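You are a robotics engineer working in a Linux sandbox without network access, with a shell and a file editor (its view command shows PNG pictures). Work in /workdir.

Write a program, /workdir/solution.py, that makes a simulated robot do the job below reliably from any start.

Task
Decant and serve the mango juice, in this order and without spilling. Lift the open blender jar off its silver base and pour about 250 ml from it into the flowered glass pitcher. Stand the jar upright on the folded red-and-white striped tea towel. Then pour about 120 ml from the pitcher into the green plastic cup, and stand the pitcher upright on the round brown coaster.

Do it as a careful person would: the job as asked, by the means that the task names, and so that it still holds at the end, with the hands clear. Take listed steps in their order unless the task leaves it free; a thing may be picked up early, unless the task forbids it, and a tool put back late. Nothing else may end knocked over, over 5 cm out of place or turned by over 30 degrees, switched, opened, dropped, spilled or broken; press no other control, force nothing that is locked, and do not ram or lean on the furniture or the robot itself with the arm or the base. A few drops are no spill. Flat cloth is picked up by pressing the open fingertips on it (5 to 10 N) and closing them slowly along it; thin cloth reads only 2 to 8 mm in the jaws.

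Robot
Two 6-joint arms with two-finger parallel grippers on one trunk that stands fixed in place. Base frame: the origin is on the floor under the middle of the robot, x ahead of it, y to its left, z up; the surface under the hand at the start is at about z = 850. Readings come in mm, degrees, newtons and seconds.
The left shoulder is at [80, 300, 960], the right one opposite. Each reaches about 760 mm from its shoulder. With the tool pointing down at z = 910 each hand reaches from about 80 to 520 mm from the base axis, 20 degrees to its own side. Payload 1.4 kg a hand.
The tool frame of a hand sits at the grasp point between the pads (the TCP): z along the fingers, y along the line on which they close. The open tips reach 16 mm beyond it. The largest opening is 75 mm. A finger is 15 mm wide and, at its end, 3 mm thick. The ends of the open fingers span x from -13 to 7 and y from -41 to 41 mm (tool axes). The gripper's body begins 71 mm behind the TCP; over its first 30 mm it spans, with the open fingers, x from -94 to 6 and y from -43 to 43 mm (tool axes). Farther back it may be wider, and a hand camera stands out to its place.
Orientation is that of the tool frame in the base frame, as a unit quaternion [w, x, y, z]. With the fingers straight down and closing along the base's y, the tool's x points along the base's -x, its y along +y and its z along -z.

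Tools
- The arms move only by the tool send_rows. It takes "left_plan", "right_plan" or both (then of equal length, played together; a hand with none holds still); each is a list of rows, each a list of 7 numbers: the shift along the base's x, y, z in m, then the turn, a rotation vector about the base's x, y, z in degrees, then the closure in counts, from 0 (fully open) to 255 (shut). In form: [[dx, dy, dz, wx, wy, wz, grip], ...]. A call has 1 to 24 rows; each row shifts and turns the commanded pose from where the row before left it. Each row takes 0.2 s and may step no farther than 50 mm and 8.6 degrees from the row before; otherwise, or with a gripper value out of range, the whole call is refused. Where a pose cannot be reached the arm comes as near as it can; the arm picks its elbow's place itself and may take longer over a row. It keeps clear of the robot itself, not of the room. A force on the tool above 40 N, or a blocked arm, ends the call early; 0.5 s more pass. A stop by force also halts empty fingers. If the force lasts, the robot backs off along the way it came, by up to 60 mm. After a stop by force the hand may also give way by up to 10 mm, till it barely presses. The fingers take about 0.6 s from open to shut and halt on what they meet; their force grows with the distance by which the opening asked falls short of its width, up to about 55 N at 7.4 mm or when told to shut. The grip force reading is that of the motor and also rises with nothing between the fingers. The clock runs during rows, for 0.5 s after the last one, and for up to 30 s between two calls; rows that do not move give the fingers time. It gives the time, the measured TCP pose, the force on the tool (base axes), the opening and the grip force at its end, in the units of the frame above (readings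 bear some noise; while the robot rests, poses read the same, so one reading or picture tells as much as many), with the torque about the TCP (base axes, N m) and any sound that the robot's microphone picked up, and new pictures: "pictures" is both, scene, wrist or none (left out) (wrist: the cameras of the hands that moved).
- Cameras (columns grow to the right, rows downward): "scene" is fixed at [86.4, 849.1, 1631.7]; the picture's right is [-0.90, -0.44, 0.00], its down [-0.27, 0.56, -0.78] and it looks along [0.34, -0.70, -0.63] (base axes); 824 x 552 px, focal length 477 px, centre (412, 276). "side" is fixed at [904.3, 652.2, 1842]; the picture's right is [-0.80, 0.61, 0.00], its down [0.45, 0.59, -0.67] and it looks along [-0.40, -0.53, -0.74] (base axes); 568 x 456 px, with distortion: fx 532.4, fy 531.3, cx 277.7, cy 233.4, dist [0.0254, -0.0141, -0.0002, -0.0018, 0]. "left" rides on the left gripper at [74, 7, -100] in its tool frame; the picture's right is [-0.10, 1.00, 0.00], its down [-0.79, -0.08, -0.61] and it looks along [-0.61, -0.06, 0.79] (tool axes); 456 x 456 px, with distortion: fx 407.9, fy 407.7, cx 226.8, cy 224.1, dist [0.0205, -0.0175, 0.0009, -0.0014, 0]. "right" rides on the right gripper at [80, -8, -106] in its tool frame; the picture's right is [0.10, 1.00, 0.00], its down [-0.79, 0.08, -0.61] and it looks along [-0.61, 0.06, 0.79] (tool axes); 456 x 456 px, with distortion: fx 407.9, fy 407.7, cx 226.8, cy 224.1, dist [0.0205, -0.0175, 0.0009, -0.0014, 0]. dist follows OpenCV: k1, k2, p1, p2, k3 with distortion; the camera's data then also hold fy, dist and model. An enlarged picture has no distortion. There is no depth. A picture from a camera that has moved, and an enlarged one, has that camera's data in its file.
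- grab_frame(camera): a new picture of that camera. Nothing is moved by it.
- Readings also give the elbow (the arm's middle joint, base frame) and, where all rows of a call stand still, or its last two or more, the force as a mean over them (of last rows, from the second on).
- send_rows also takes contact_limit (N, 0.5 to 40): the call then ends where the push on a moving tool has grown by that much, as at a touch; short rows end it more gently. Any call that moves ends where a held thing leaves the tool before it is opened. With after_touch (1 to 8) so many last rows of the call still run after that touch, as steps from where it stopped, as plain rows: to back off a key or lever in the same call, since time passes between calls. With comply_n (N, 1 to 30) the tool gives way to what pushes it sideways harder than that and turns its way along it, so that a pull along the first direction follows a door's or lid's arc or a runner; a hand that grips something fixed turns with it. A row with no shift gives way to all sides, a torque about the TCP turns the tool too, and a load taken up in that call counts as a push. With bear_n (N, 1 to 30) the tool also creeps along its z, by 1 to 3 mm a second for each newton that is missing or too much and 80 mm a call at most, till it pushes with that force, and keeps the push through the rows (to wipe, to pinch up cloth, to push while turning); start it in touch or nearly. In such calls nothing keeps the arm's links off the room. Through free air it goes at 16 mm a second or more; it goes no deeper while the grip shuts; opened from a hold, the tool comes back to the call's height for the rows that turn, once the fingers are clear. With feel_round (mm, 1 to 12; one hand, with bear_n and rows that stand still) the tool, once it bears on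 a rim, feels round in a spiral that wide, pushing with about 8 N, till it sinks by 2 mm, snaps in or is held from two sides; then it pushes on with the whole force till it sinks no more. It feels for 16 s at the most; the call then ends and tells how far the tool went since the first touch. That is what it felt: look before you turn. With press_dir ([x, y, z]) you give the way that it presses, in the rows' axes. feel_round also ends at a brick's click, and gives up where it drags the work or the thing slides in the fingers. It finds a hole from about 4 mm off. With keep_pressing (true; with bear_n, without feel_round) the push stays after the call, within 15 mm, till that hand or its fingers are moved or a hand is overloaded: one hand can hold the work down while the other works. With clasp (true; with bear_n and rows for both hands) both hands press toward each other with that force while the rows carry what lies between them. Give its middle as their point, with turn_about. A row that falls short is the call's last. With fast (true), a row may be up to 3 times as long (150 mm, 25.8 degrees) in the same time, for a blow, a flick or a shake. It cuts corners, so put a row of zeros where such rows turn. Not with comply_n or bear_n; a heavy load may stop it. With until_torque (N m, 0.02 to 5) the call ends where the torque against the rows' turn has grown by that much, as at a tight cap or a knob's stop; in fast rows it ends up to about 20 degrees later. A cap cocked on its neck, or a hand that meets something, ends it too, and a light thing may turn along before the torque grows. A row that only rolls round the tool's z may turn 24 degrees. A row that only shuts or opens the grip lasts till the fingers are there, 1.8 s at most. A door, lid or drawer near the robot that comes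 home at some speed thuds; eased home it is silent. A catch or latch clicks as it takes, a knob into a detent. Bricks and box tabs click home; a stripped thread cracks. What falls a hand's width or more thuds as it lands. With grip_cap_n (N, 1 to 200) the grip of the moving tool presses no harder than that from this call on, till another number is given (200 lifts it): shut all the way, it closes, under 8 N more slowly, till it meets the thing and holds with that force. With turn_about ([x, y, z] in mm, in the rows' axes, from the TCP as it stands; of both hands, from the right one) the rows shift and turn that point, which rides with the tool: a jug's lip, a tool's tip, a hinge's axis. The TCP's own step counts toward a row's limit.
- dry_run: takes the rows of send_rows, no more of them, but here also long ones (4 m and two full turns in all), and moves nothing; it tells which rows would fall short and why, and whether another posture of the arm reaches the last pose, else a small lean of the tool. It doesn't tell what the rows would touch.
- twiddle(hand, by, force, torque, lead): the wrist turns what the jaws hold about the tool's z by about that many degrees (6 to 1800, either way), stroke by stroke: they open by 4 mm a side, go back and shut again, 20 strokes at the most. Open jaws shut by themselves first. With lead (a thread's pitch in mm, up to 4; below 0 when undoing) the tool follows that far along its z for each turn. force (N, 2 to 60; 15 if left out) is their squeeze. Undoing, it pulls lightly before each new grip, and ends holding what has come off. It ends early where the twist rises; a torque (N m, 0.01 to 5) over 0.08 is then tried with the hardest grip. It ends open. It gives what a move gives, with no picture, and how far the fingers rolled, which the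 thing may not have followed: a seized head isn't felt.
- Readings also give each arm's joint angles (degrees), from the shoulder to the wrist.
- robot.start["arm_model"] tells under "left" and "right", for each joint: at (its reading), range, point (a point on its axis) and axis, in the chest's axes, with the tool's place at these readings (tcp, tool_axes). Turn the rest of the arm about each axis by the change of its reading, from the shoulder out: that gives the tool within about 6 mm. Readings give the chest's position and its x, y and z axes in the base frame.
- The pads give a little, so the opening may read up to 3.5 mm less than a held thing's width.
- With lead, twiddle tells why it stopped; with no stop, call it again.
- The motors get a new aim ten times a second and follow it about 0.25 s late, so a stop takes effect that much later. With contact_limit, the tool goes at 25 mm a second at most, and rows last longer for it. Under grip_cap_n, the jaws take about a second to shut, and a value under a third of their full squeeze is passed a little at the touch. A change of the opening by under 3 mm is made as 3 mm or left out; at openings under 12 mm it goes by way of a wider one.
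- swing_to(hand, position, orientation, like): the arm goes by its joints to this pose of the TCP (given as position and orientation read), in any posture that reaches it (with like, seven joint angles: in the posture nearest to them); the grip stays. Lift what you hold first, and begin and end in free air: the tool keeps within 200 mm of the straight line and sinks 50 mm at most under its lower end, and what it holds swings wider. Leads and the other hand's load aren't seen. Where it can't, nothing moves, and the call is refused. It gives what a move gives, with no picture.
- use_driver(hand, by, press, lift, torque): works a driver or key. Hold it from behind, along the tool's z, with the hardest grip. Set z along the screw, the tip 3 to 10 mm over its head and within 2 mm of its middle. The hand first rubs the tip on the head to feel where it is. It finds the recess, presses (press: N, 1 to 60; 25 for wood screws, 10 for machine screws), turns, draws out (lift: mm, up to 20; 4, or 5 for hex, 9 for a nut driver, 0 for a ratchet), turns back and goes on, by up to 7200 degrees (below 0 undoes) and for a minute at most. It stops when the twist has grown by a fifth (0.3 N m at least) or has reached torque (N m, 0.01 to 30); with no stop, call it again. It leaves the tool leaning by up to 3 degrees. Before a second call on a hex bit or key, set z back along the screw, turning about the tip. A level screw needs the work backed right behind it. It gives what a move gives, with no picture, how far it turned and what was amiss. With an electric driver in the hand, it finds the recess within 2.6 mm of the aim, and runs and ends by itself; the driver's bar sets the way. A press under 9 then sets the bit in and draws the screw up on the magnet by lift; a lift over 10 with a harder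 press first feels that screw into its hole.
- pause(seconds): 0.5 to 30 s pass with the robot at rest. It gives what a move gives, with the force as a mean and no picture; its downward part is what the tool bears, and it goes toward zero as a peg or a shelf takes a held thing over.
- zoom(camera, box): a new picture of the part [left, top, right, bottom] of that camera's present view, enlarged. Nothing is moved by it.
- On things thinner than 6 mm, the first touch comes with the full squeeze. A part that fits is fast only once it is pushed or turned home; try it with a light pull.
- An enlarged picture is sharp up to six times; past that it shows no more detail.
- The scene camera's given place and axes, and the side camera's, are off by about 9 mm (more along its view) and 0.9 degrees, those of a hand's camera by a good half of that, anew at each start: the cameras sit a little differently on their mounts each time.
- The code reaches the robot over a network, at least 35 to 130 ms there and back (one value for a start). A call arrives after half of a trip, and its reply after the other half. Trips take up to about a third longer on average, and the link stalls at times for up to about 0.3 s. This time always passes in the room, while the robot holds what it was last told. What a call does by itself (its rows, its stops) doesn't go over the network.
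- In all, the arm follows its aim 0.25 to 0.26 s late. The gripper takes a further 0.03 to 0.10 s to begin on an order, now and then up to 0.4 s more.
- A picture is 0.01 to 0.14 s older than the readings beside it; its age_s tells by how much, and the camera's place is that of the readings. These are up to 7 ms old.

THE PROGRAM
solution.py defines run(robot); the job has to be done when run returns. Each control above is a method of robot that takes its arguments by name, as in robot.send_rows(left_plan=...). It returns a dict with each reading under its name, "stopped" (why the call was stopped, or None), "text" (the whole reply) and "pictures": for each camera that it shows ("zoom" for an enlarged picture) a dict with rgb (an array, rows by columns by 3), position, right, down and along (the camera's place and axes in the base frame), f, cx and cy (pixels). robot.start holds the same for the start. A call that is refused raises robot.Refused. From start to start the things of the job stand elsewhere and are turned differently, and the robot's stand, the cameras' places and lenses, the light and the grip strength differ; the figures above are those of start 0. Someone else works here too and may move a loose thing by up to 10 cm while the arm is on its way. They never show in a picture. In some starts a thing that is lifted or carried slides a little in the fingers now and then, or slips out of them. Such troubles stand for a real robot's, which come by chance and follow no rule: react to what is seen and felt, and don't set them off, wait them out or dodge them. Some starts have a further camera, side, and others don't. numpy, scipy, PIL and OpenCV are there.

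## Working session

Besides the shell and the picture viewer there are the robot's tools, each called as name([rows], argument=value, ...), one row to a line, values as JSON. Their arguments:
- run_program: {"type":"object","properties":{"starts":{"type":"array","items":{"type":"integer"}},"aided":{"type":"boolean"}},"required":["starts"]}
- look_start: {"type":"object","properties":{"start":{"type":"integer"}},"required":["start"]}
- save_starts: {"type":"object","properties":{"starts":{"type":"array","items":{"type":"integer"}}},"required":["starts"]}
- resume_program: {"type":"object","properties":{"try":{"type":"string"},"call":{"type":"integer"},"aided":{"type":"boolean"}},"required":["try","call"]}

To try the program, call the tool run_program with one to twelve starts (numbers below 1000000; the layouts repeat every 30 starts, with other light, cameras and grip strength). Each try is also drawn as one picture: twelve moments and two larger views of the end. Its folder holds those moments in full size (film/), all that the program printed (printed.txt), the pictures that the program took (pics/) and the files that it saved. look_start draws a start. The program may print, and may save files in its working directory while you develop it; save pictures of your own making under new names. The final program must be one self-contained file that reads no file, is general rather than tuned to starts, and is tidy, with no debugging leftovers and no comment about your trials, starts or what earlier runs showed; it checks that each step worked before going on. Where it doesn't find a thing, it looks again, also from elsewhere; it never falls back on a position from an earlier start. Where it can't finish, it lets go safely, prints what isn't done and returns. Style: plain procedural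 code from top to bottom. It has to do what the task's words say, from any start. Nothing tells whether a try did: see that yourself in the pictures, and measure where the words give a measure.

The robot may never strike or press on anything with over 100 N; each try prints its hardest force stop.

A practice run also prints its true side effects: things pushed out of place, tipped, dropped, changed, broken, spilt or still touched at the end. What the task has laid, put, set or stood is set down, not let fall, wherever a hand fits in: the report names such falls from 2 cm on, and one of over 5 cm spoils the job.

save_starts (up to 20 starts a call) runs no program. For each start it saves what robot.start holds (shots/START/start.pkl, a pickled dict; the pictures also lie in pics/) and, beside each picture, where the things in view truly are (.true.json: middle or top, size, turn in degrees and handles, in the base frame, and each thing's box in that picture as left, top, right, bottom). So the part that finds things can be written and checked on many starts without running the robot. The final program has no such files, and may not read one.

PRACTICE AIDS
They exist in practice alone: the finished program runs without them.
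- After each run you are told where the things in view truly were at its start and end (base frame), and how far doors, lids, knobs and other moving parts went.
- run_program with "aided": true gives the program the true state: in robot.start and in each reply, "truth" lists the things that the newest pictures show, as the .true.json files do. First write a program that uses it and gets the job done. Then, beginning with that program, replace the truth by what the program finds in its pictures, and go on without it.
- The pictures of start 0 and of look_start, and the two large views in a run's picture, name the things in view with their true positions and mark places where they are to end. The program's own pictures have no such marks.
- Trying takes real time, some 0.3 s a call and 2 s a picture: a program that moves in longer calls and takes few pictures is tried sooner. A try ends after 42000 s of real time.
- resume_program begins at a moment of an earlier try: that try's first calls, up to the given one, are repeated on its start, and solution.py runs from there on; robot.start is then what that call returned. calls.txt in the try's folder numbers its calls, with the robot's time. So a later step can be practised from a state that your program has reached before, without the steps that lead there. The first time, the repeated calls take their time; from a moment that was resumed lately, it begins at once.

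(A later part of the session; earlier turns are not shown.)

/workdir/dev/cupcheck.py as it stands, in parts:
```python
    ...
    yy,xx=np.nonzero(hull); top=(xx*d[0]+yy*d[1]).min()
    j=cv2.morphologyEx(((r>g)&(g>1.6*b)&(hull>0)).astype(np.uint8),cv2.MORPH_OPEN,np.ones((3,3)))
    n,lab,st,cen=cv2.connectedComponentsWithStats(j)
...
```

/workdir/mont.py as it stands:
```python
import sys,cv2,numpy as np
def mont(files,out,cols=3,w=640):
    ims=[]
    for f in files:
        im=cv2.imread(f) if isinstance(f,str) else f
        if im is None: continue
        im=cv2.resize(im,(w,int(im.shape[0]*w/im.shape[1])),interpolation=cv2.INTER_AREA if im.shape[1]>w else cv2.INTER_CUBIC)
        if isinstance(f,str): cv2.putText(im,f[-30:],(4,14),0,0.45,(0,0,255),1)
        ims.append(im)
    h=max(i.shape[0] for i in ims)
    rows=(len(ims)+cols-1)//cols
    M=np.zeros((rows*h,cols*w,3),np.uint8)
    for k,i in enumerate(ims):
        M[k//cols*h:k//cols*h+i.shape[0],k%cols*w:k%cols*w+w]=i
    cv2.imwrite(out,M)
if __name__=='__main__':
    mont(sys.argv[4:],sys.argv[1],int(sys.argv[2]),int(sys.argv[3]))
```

run_program(starts=[67,68,69,70,71,72])

```text
start 67: the program ran to its end; ended at 581 s after 401 calls; force stops 0; side effects: none; picture: runs/041_start67/film.png
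truly, at the start (base frame, mm): blender jar middle [777.0, 170.0, 1116.0], turned 123.0 degrees; flowered glass pitcher middle [552.0, -10.0, 958.0], turned -6.0 degrees; folded tea towel middle [470.0, 437.0, 858.0], turned 91.0 degrees; plastic cup middle [424.0, -163.0, 900.0], turned 26.0 degrees; coaster middle [376.0, 127.0, 853.0], turned 108.0 degrees; drinking glass middle [625.0, -300.0, 912.0], turned -70.0 degrees; drinking glass middle [635.0, -180.0, 912.0], turned -90.0 degrees; drinking glass middle [640.0, -420.0, 912.0], turned -50.0 degrees; blender speed dial middle [695.0, 150.0, 936.0], turned to 0.0 degrees (shut 0.0, open 120.0); mango middle [718.0, 398.0, 883.0], turned -28.0 degrees; drinking glass middle [650.0, -550.0, 912.0], turned -30.0 degrees; mango middle [750.0, 477.0, 884.0], turned -20.0 degrees; green tray middle [781.0, 464.0, 864.0], turned -115.0 degrees; blender base middle [790.0, 150.0, 931.0], turned -90.0 degrees; spoon middle [390.0, 750.0, 859.0], turned -90.0 degrees
truly, at the end (base frame, mm): blender jar middle [464.0, 455.0, 983.0], turned 117.0 degrees; flowered glass pitcher middle [386.0, 135.0, 964.0], turned 36.0 degrees; folded tea towel middle [475.0, 437.0, 858.0], turned 90.0 degrees; plastic cup middle [424.0, -163.0, 900.0], turned 26.0 degrees; coaster middle [376.0, 127.0, 853.0], turned 108.0 degrees; blender rotor middle [475.0, 433.0, 907.0], turned to -1.3 degrees (shut 0.0, open 360.0)
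truly, parts that move: blender speed dial turns from 0 (shut) to 120 (open) degrees: 0 at the start, 0 to 0 on the way, 0 at the end; pulse button slides from 0 (shut) to 3 (open) mm: -0 at the start, -0 to -0 on the way, -0 at the end; blender rotor turns from 0 (shut) to 360 (open) degrees: -1.3 at the start, -1.3 to -1.3 on the way, -1.3 at the end; drive coupling turns from 0 (shut) to 360 (open) degrees: -0 at the start, -0 to -0 on the way, -0 at the end; safety pin slides from 0 (shut) to 5 (open) mm: -0 at the start, -0 to -0 on the way, -0 at the end
The pitcher got about 241 ml, and the jar stands on the towel.
The cup got about 116 ml, and the pitcher stands on the coaster.

start 68: the program ran to its end; ended at 450 s after 317 calls; force stops 0; side effects: none; picture: runs/041_start68/film.png
truly, at the start (base frame, mm): blender jar middle [727.0, 20.0, 1116.0], turned 123.0 degrees; flowered glass pitcher middle [532.0, -117.0, 958.0], turned 98.0 degrees; folded tea towel middle [407.0, 300.0, 858.0], turned 77.0 degrees; plastic cup middle [454.0, -363.0, 900.0], turned 118.0 degrees; coaster middle [366.0, -72.0, 853.0], turned 138.0 degrees; top counter drawer middle [513.0, 490.0, 735.0], slid to 0.0 (shut 0.0, open 475.0); spoon middle [340.0, 600.0, 859.0], turned -90.0 degrees; mango middle [668.0, 248.0, 883.0], turned -28.0 degrees; drinking glass middle [585.0, -330.0, 912.0], turned -90.0 degrees; mango middle [700.0, 327.0, 884.0], turned -20.0 degrees; drinking glass middle [575.0, -450.0, 912.0], turned -70.0 degrees; green tray middle [731.0, 314.0, 864.0], turned -115.0 degrees; mango middle [740.0, 401.0, 884.0], turned -32.0 degrees; mango piece middle [636.0, 599.0, 867.0], turned -60.0 degrees; pulse button middle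 [653.0, 20.0, 902.0], slid to -0.0 (shut 0.0, open 3.0); blender speed dial middle [645.0, 0.0, 936.0], turned to 0.0 degrees (shut 0.0, open 120.0)
truly, at the end (base frame, mm): blender jar middle [407.0, 321.0, 983.0], turned 95.0 degrees; flowered glass pitcher middle [368.0, -57.0, 964.0], turned 82.0 degrees; folded tea towel middle [410.0, 299.0, 858.0], turned 76.0 degrees; plastic cup middle [454.0, -363.0, 900.0], turned 118.0 degrees; coaster middle [366.0, -72.0, 853.0], turned 138.0 degrees; blender rotor middle [409.0, 296.0, 907.0], turned to -1.3 degrees (shut 0.0, open 360.0); spoon middle [340.0, 600.0, 859.0], turned -90.0 degrees; drinking glass middle [575.0, -450.0, 912.0], turned -70.0 degrees
truly, parts that move: top counter drawer slides from 0 (shut) to 475 (open) mm: 0 at the start, 0 to 0 on the way, 0 at the end; pulse button slides from 0 (shut) to 3 (open) mm: -0 at the start, -0 to -0 on the way, -0 at the end; blender speed dial turns from 0 (shut) to 120 (open) degrees: 0 at the start, 0 to 0 on the way, 0 at the end; drive coupling turns from 0 (shut) to 360 (open) degrees: -0 at the start, -0 to -0 on the way, -0 at the end; safety pin slides from 0 (shut) to 5 (open) mm: -0 at the start, -0 to -0 on the way, -0 at the end; blender rotor turns from 0 (shut) to 360 (open) degrees: -1.3 at the start, -1.3 to -1.3 on the way, -1.3 at the end
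The pitcher got about 243 ml, and the jar stands on the towel.
The cup got about 115 ml, and the pitcher stands on the coaster.

start 69: the program ran to its end; ended at 539 s after 379 calls; force stops 0; side effects: none; picture: runs/041_start69/film.png
truly, at the start (base frame, mm): blender jar middle [777.0, 270.0, 1116.0], turned 123.0 degrees; flowered glass pitcher middle [638.0, 69.0, 958.0], turned 7.0 degrees; folded tea towel middle [403.0, 491.0, 858.0], turned 177.0 degrees; plastic cup middle [426.0, -68.0, 900.0], turned 142.0 degrees; coaster middle [399.0, 247.0, 853.0], turned 22.0 degrees; drinking glass middle [640.0, -320.0, 912.0], turned -50.0 degrees; drinking glass middle [625.0, -200.0, 912.0], turned -70.0 degrees; drinking glass middle [650.0, -450.0, 912.0], turned -30.0 degrees; blender speed dial middle [695.0, 250.0, 936.0], turned to 0.0 degrees (shut 0.0, open 120.0); drinking glass middle [635.0, -80.0, 912.0], turned -90.0 degrees; mango middle [718.0, 498.0, 883.0], turned -28.0 degrees; blender base middle [790.0, 250.0, 931.0], turned -90.0 degrees; mango middle [750.0, 577.0, 884.0], turned -20.0 degrees
truly, at the end (base frame, mm): blender jar middle [396.0, 513.0, 983.0], turned 118.0 degrees; flowered glass pitcher middle [404.0, 263.0, 964.0], turned 74.0 degrees; folded tea towel middle [406.0, 492.0, 858.0], turned 176.0 degrees; plastic cup middle [426.0, -68.0, 900.0], turned 142.0 degrees; coaster middle [399.0, 248.0, 853.0], turned 23.0 degrees; blender rotor middle [407.0, 492.0, 907.0], turned to -1.3 degrees (shut 0.0, open 360.0)
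truly, parts that move: blender speed dial turns from 0 (shut) to 120 (open) degrees: 0 at the start, 0 to 0 on the way, 0 at the end; pulse button slides from 0 (shut) to 3 (open) mm: -0 at the start, -0 to -0 on the way, -0 at the end; blender rotor turns from 0 (shut) to 360 (open) degrees: -1.3 at the start, -1.3 to -1.3 on the way, -1.3 at the end; safety pin slides from 0 (shut) to 5 (open) mm: -0 at the start, -0 to -0 on the way, -0 at the end; drive coupling turns from 0 (shut) to 360 (open) degrees: -0 at the start, -0 to -0 on the way, -0 at the end
The pitcher got about 235 ml, and the jar stands on the towel.
The cup got about 115 ml, and the pitcher stands on the coaster.

start 70: the program ran to its end; ended at 498 s after 346 calls; force stops 0; side effects: none; picture: runs/041_start70/film.png
truly, at the start (base frame, mm): blender jar middle [777.0, 170.0, 1116.0], turned 123.0 degrees; flowered glass pitcher middle [454.0, 23.0, 958.0], turned 14.0 degrees; folded tea towel middle [439.0, 430.0, 858.0], turned 69.0 degrees; plastic cup middle [416.0, -183.0, 900.0], turned -129.0 degrees; coaster middle [470.0, 181.0, 853.0], turned -103.0 degrees; drinking glass middle [625.0, -300.0, 912.0], turned -70.0 degrees; drinking glass middle [635.0, -180.0, 912.0], turned -90.0 degrees; drinking glass middle [640.0, -420.0, 912.0], turned -50.0 degrees; blender speed dial middle [695.0, 150.0, 936.0], turned to 0.0 degrees (shut 0.0, open 120.0); mango middle [718.0, 398.0, 883.0], turned -28.0 degrees; drinking glass middle [650.0, -550.0, 912.0], turned -30.0 degrees; mango middle [750.0, 477.0, 884.0], turned -20.0 degrees; right counter cupboard door middle [364.0, -393.0, 485.0], turned to 0.0 degrees (shut 0.0, open 108.0); green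 tray middle [781.0, 464.0, 864.0], turned -115.0 degrees; spoon middle [390.0, 750.0, 859.0], turned -90.0 degrees; blender base middle [790.0, 150.0, 931.0], turned -90.0 degrees
truly, at the end (base frame, mm): blender jar middle [433.0, 451.0, 983.0], turned 110.0 degrees; flowered glass pitcher middle [476.0, 196.0, 964.0], turned 94.0 degrees; folded tea towel middle [442.0, 430.0, 858.0], turned 68.0 degrees; plastic cup middle [416.0, -183.0, 900.0], turned -129.0 degrees; coaster middle [470.0, 182.0, 853.0], turned -102.0 degrees; blender rotor middle [441.0, 428.0, 907.0], turned to -1.3 degrees (shut 0.0, open 360.0)
truly, parts that move: blender speed dial turns from 0 (shut) to 120 (open) degrees: 0 at the start, 0 to 0 on the way, 0 at the end; right counter cupboard door turns from 0 (shut) to 108 (open) degrees: 0 at the start, 0 to 0 on the way, 0 at the end; blender rotor turns from 0 (shut) to 360 (open) degrees: -1.3 at the start, -1.3 to -1.3 on the way, -1.3 at the end; pulse button slides from 0 (shut) to 3 (open) mm: -0 at the start, -0 to -0 on the way, -0 at the end; drive coupling turns from 0 (shut) to 360 (open) degrees: -0 at the start, -0 to -0 on the way, -0 at the end; safety pin slides from 0 (shut) to 5 (open) mm: -0 at the start, -0 to -0 on the way, -0 at the end
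The pitcher got about 247 ml, and the jar stands on the towel.
The cup got about 122 ml, and the pitcher stands on the coaster.

start 71: the program ran to its end; ended at 535 s after 401 calls; force stops 0; side effects: none; picture: runs/041_start71/film.png
truly, at the start (base frame, mm): blender jar middle [777.0, 170.0, 1116.0], turned 123.0 degrees; flowered glass pitcher middle [632.0, -28.0, 958.0], turned 178.0 degrees; folded tea towel middle [412.0, 244.0, 858.0], turned -10.0 degrees; plastic cup middle [495.0, -172.0, 900.0], turned 148.0 degrees; coaster middle [422.0, 57.0, 853.0], turned 2.0 degrees; drinking glass middle [625.0, -300.0, 912.0], turned -70.0 degrees; drinking glass middle [635.0, -180.0, 912.0], turned -90.0 degrees; drinking glass middle [640.0, -420.0, 912.0], turned -50.0 degrees; blender speed dial middle [695.0, 150.0, 936.0], turned to 0.0 degrees (shut 0.0, open 120.0); mango middle [718.0, 398.0, 883.0], turned -28.0 degrees; drinking glass middle [650.0, -550.0, 912.0], turned -30.0 degrees; mango middle [750.0, 477.0, 884.0], turned -20.0 degrees; spoon middle [390.0, 750.0, 859.0], turned -90.0 degrees; green tray middle [781.0, 464.0, 864.0], turned -115.0 degrees; blender base middle [790.0, 150.0, 931.0], turned -90.0 degrees
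truly, at the end (base frame, mm): blender jar middle [417.0, 263.0, 983.0], turned 82.0 degrees; flowered glass pitcher middle [413.0, 69.0, 964.0], turned 143.0 degrees; folded tea towel middle [414.0, 243.0, 858.0], turned -11.0 degrees; plastic cup middle [495.0, -172.0, 900.0], turned 148.0 degrees; coaster middle [422.0, 57.0, 853.0], turned 2.0 degrees; blender rotor middle [413.0, 239.0, 907.0], turned to -1.3 degrees (shut 0.0, open 360.0)
truly, parts that move: blender speed dial turns from 0 (shut) to 120 (open) degrees: 0 at the start, 0 to 0 on the way, 0 at the end; pulse button slides from 0 (shut) to 3 (open) mm: -0 at the start, -0 to -0 on the way, -0 at the end; safety pin slides from 0 (shut) to 5 (open) mm: -0 at the start, -0 to -0 on the way, -0 at the end; drive coupling turns from 0 (shut) to 360 (open) degrees: 0 at the start, 0 to 0 on the way, 0 at the end; blender rotor turns from 0 (shut) to 360 (open) degrees: -1.3 at the start, -1.3 to -1.3 on the way, -1.3 at the end; top counter drawer slides from 0 (shut) to 475 (open) mm: 0 at the start, 0 to 0 on the way, 0 at the end
The pitcher got about 253 ml, and the jar stands on the towel.
The cup got about 115 ml, and the pitcher stands on the coaster.

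start 72: the program ran to its end; ended at 497 s after 328 calls; force stops 0; side effects: none; picture: runs/041_start72/film.png
truly, at the start (base frame, mm): blender jar middle [777.0, 170.0, 1116.0], turned 123.0 degrees; flowered glass pitcher middle [571.0, 43.0, 958.0], turned 100.0 degrees; folded tea towel middle [428.0, 464.0, 858.0], turned -29.0 degrees; plastic cup middle [428.0, -70.0, 900.0], turned -2.0 degrees; coaster middle [389.0, 168.0, 853.0], turned 19.0 degrees; drinking glass middle [625.0, -300.0, 912.0], turned -70.0 degrees; drinking glass middle [635.0, -180.0, 912.0], turned -90.0 degrees; drinking glass middle [640.0, -420.0, 912.0], turned -50.0 degrees; mango middle [718.0, 398.0, 883.0], turned -28.0 degrees; blender speed dial middle [695.0, 150.0, 936.0], turned to 0.0 degrees (shut 0.0, open 120.0); drinking glass middle [650.0, -550.0, 912.0], turned -30.0 degrees; mango middle [750.0, 477.0, 884.0], turned -20.0 degrees; right counter cupboard door middle [364.0, -393.0, 485.0], turned to 0.0 degrees (shut 0.0, open 108.0); spoon middle [390.0, 750.0, 859.0], turned -90.0 degrees; green tray middle [781.0, 464.0, 864.0], turned -115.0 degrees; blender base middle [790.0, 150.0, 931.0], turned -90.0 degrees
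truly, at the end (base frame, mm): blender jar middle [417.0, 482.0, 983.0], turned 119.0 degrees; flowered glass pitcher middle [394.0, 183.0, 964.0], turned 77.0 degrees; folded tea towel middle [432.0, 465.0, 858.0], turned -30.0 degrees; plastic cup middle [428.0, -70.0, 900.0], turned -3.0 degrees; coaster middle [389.0, 168.0, 853.0], turned 19.0 degrees; blender rotor middle [429.0, 461.0, 907.0], turned to -1.3 degrees (shut 0.0, open 360.0)
truly, parts that move: blender speed dial turns from 0 (shut) to 120 (open) degrees: 0 at the start, 0 to 0 on the way, 0 at the end; right counter cupboard door turns from 0 (shut) to 108 (open) degrees: 0 at the start, 0 to 0 on the way, 0 at the end; pulse button slides from 0 (shut) to 3 (open) mm: -0 at the start, -0 to -0 on the way, -0 at the end; blender rotor turns from 0 (shut) to 360 (open) degrees: -1.3 at the start, -1.3 to -1.3 on the way, -1.3 at the end; safety pin slides from 0 (shut) to 5 (open) mm: -0 at the start, -0 to -0 on the way, -0 at the end; drive coupling turns from 0 (shut) to 360 (open) degrees: -0 at the start, -0 to -0 on the way, -0 at the end
The pitcher got about 251 ml, and the jar stands on the towel.
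The cup got about 113 ml, and the pitcher stands on the coaster.
```

```bash
cd /workdir && python dev/cupcheck.py runs/041_start67:424:-163 runs/041_start68:454:-363 runs/041_start69:426:-68 runs/041_start70:416:-183 runs/041_start71:495:-172 runs/041_start72:428:-70; cp v/m.jpg v/cups.jpg; python dev/last.py runs/041_start*; python mont.py v/ends.jpg 4 480 runs/040_start6[3-6]/film/11_* runs/041_start*/film/11_*
```

```text
runs/041_start67 ['51.4 mm = 122 ml']
runs/041_start68 ['67.9 mm = 172 ml']
runs/041_start69 ['48.7 mm = 114 ml']
runs/041_start70 ['58.1 mm = 142 ml']
runs/041_start71 ['49.3 mm = 115 ml', '49.1 mm = 115 ml']
runs/041_start72 ['48.2 mm = 112 ml', '48.6 mm = 113 ml']
runs/041_start67 [(183, 7), (195, 7), (320, 6), (331, 6), (342, 6), (353, 6)]
runs/041_start68 [(114, 7), (126, 7), (243, 7), (255, 7), (267, 7)]
runs/041_start69 [(180, 7), (192, 7), (308, 7), (320, 7), (332, 7)]
runs/041_start70 [(117, 7), (129, 7), (141, 7), (270, 7), (282, 7), (294, 7)]
runs/041_start71 [(172, 7), (184, 7), (196, 7), (320, 7), (332, 7), (344, 7), (356, 7)]
runs/041_start72 [(115, 7), (127, 7), (255, 7), (267, 7), (279, 7)]
```

View /workdir/v/m.jpg

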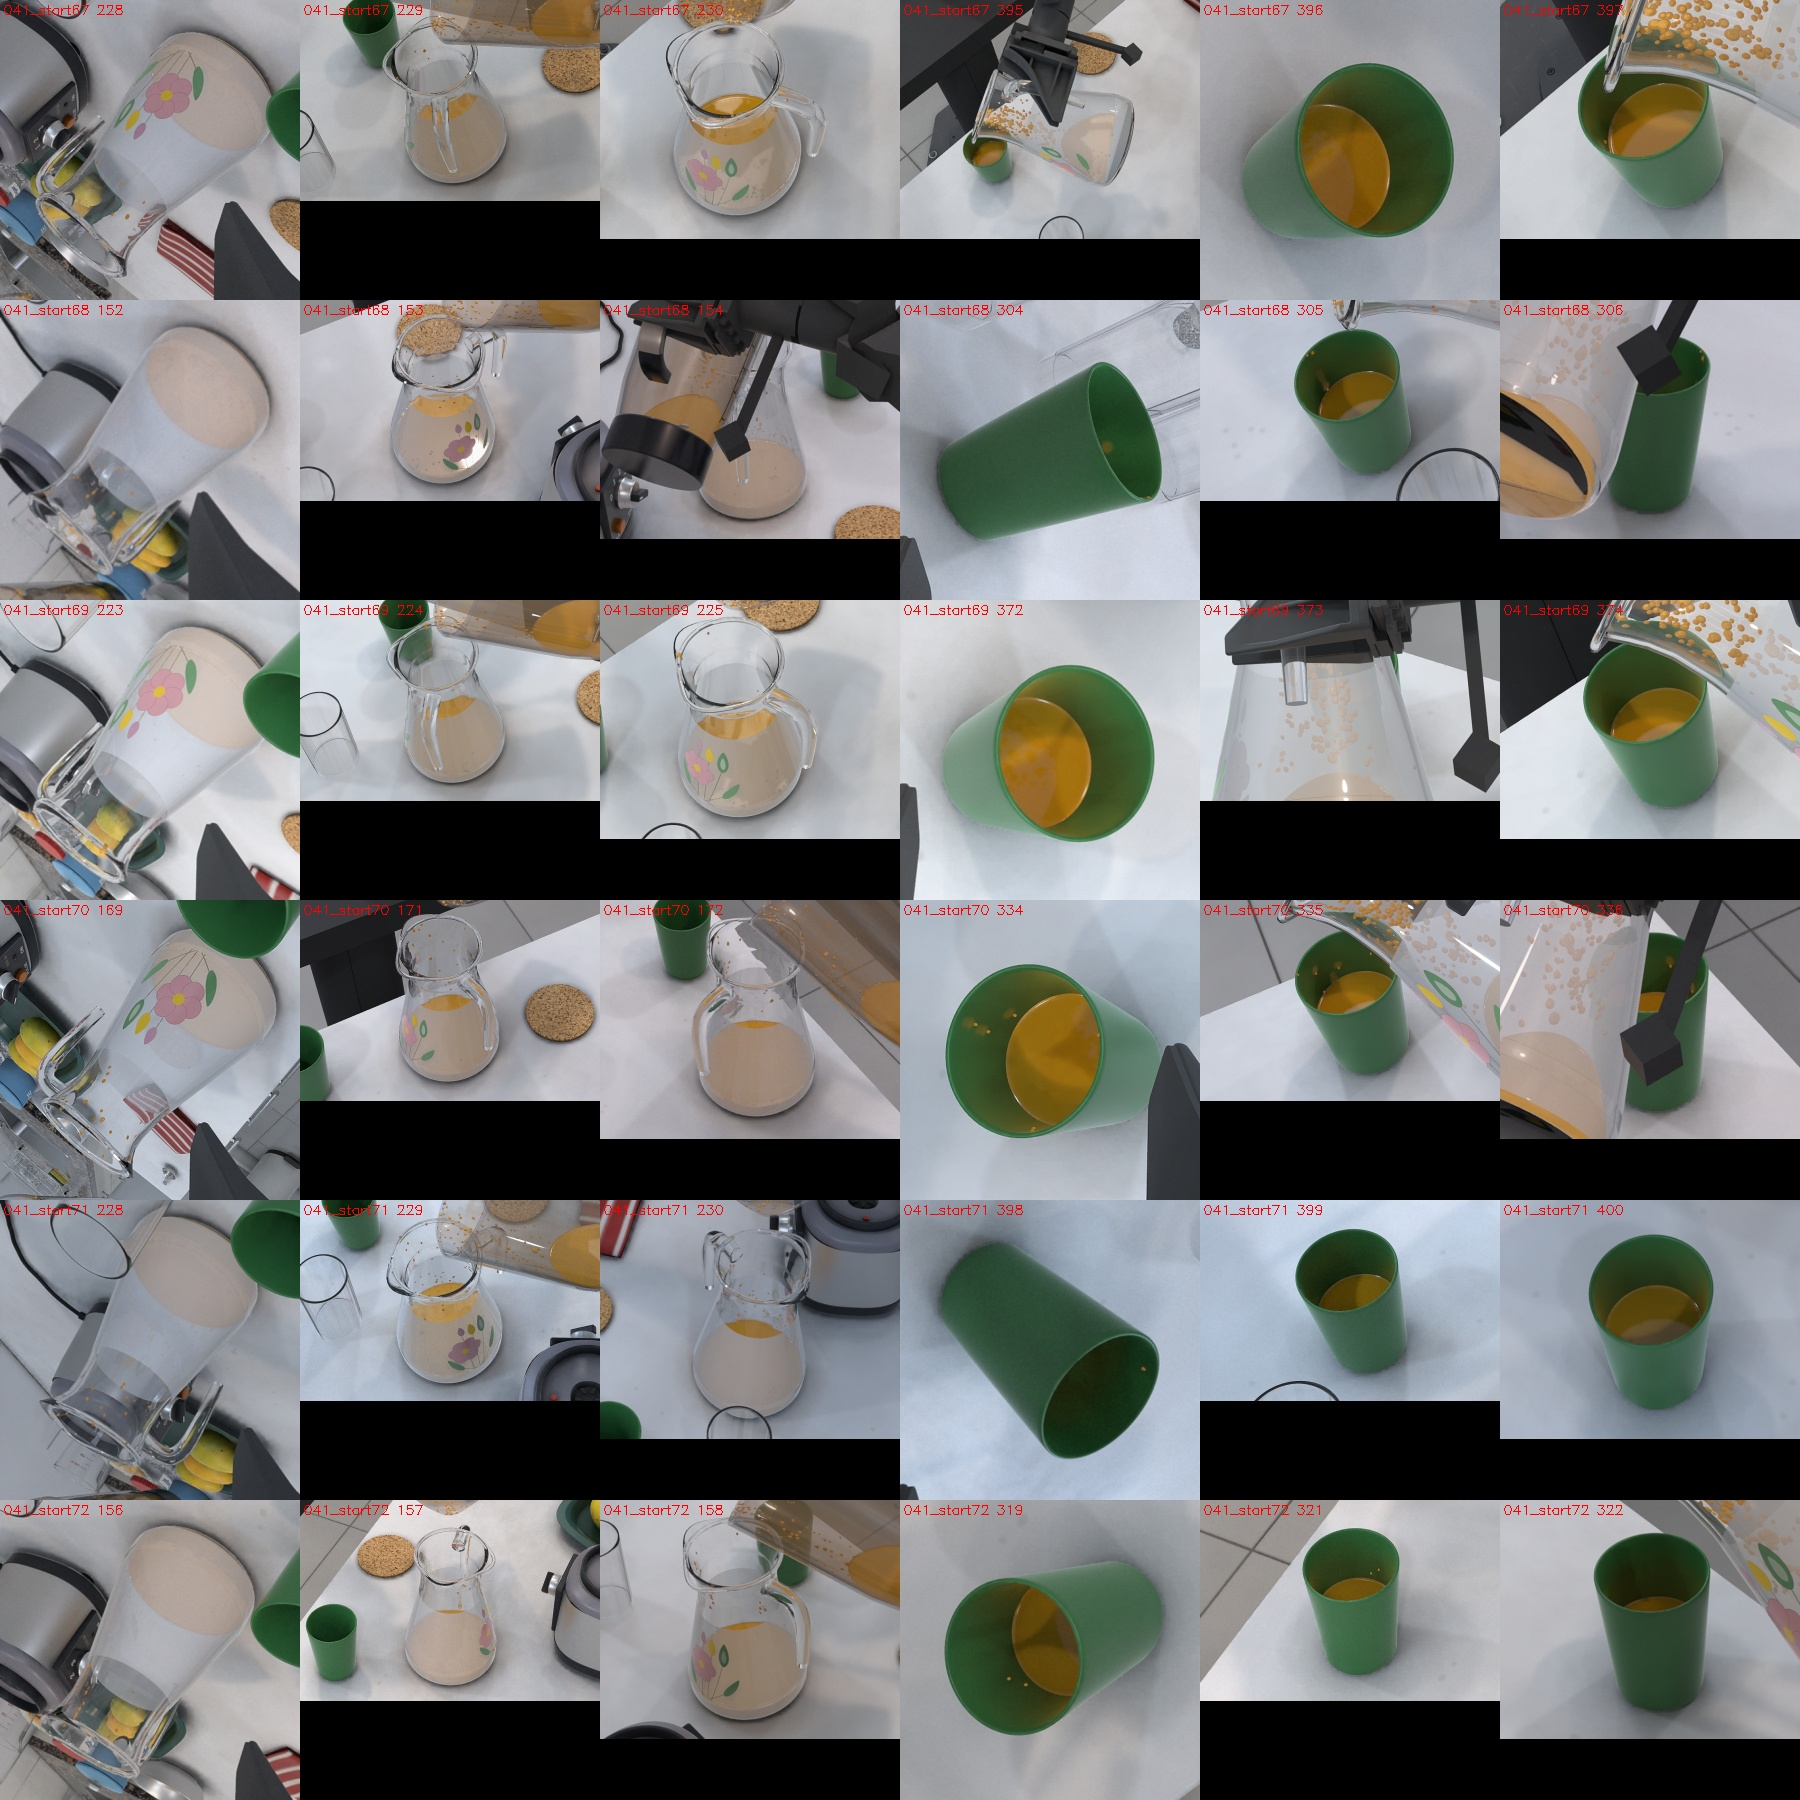

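View /workdir/v/ends.jpg

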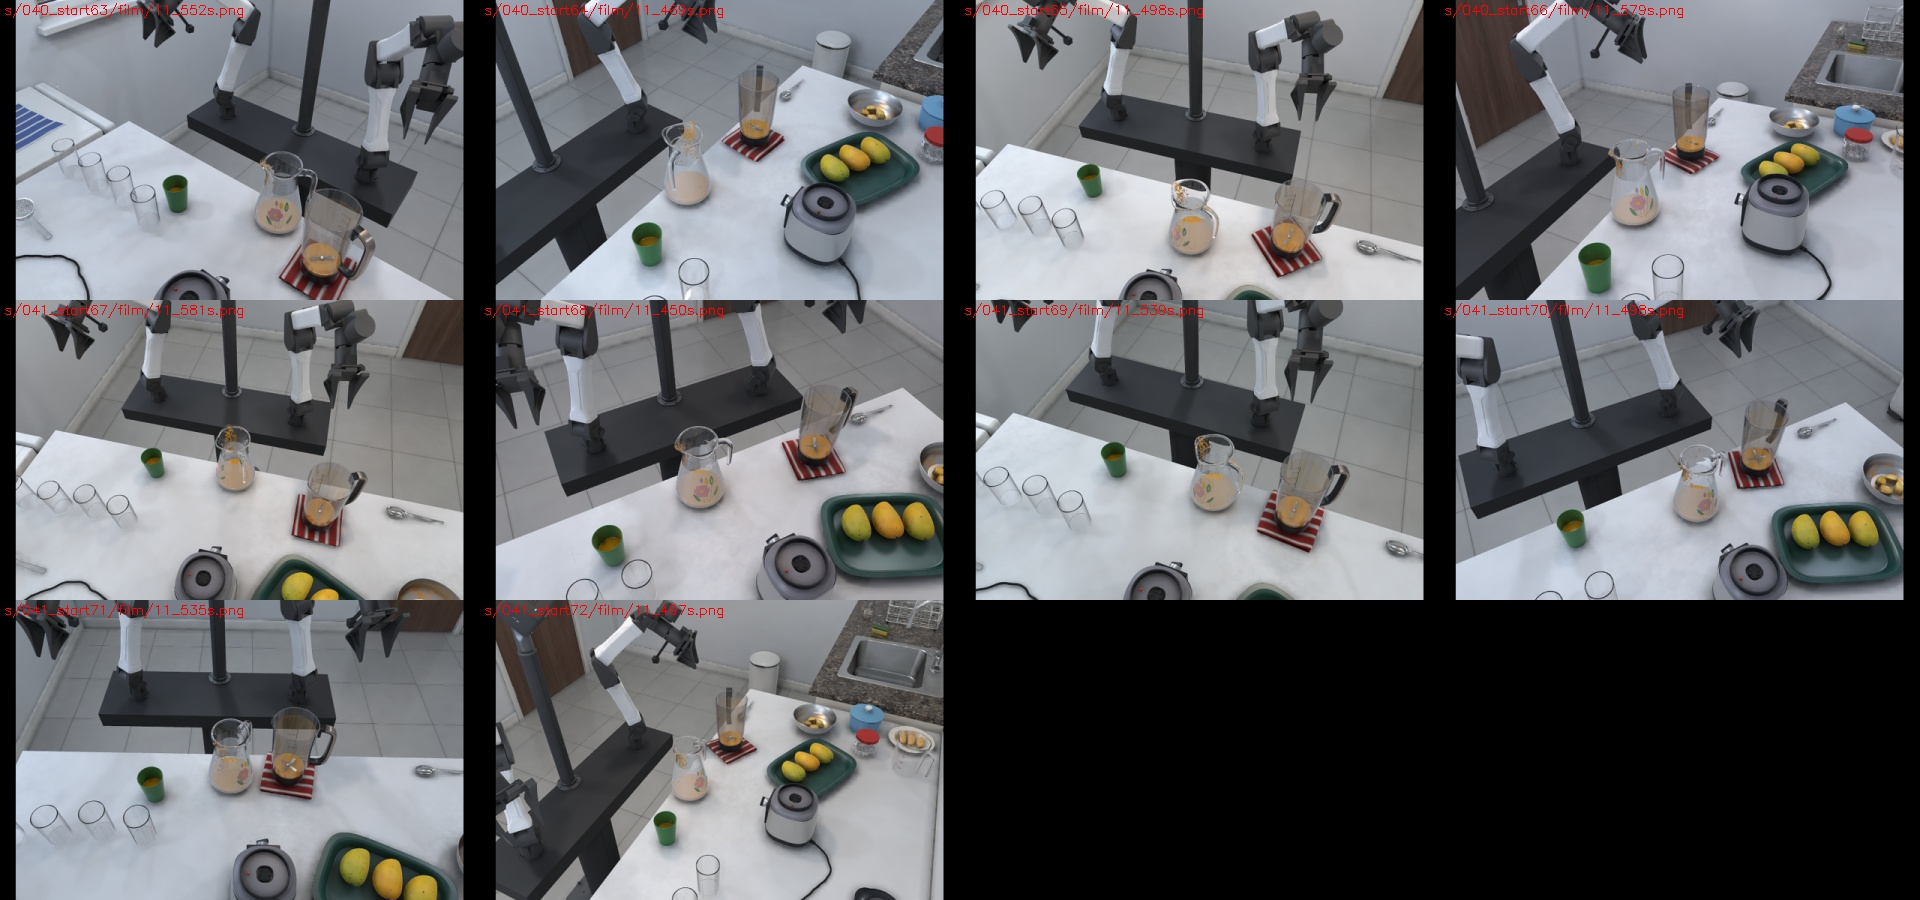

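View /workdir/v/cups.jpg

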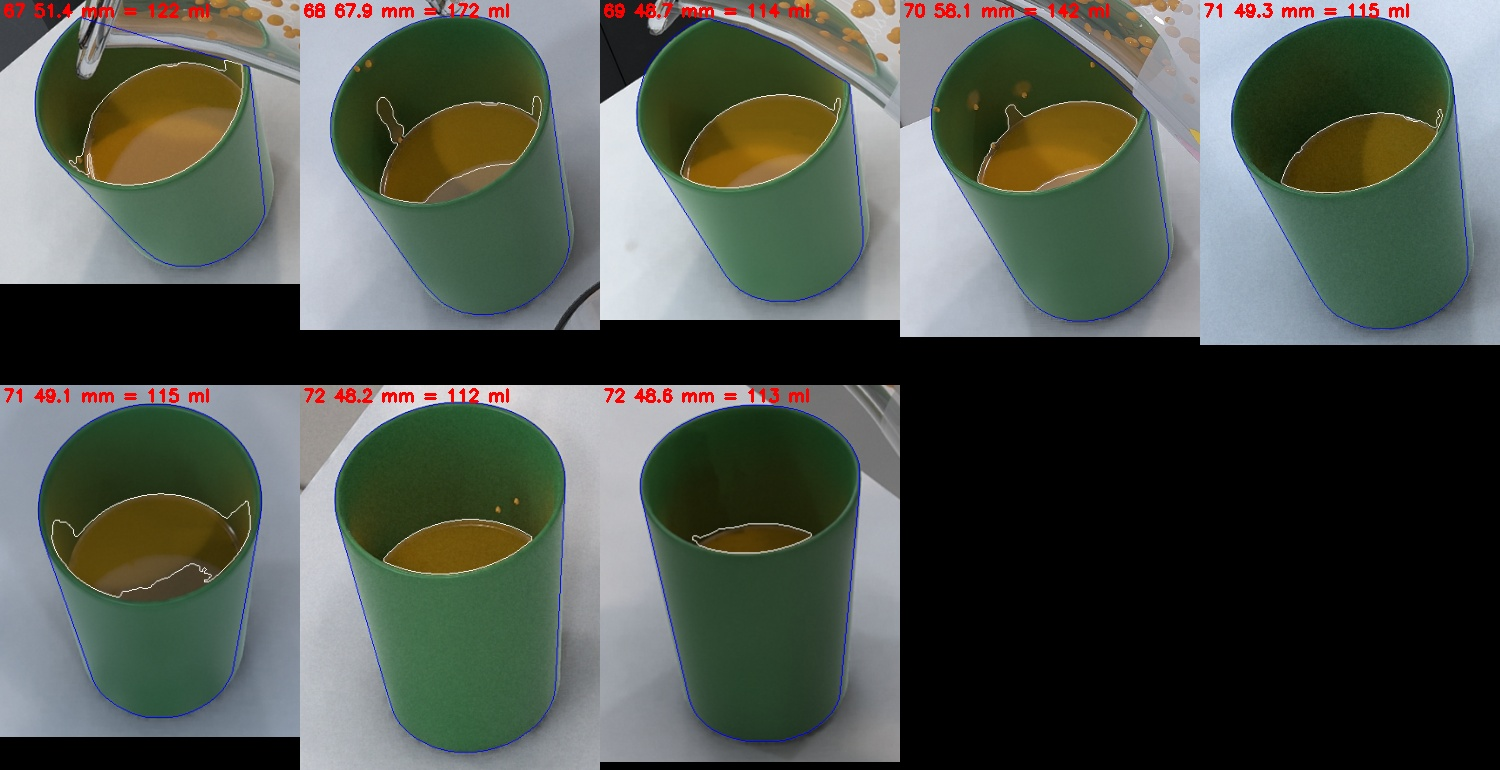

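```bash
cd /workdir && sed -i 's/(hull>0)).astype(np.uint8),cv2.MORPH_OPEN,np.ones((3,3)))/(hull>0)).astype(np.uint8),cv2.MORPH_OPEN,cv2.getStructuringElement(cv2.MORPH_ELLIPSE,(int(hull.sum()**.5\/8)|1,int(hull.sum()**.5\/16)|1)))/' dev/cupcheck.py && python dev/cupcheck.py runs/040_start62:432:-190 runs/040_start63:535:-108 runs/040_start64:467:-57 runs/040_start65:441:-214 runs/040_start66:458:-98 runs/041_start67:424:-163 runs/041_start68:454:-363 runs/041_start69:426:-68 runs/041_start70:416:-183 runs/041_start71:495:-172 runs/041_start72:428:-70
```

```text
runs/040_start62 ['48.5 mm = 113 ml', '50.0 mm = 117 ml']
runs/040_start63 ['52.9 mm = 126 ml']
runs/040_start64 ['49.5 mm = 116 ml', '49.5 mm = 116 ml']
runs/040_start65 ['49.5 mm = 116 ml']
runs/040_start66 ['49.0 mm = 115 ml']
runs/041_start67 ['51.4 mm = 122 ml']
runs/041_start68 ['49.2 mm = 115 ml']
runs/041_start69 ['48.7 mm = 114 ml']
runs/041_start70 ['52.3 mm = 124 ml']
runs/041_start71 ['49.3 mm = 115 ml', '49.1 mm = 115 ml']
runs/041_start72 ['48.2 mm = 112 ml', '48.5 mm = 113 ml']
```

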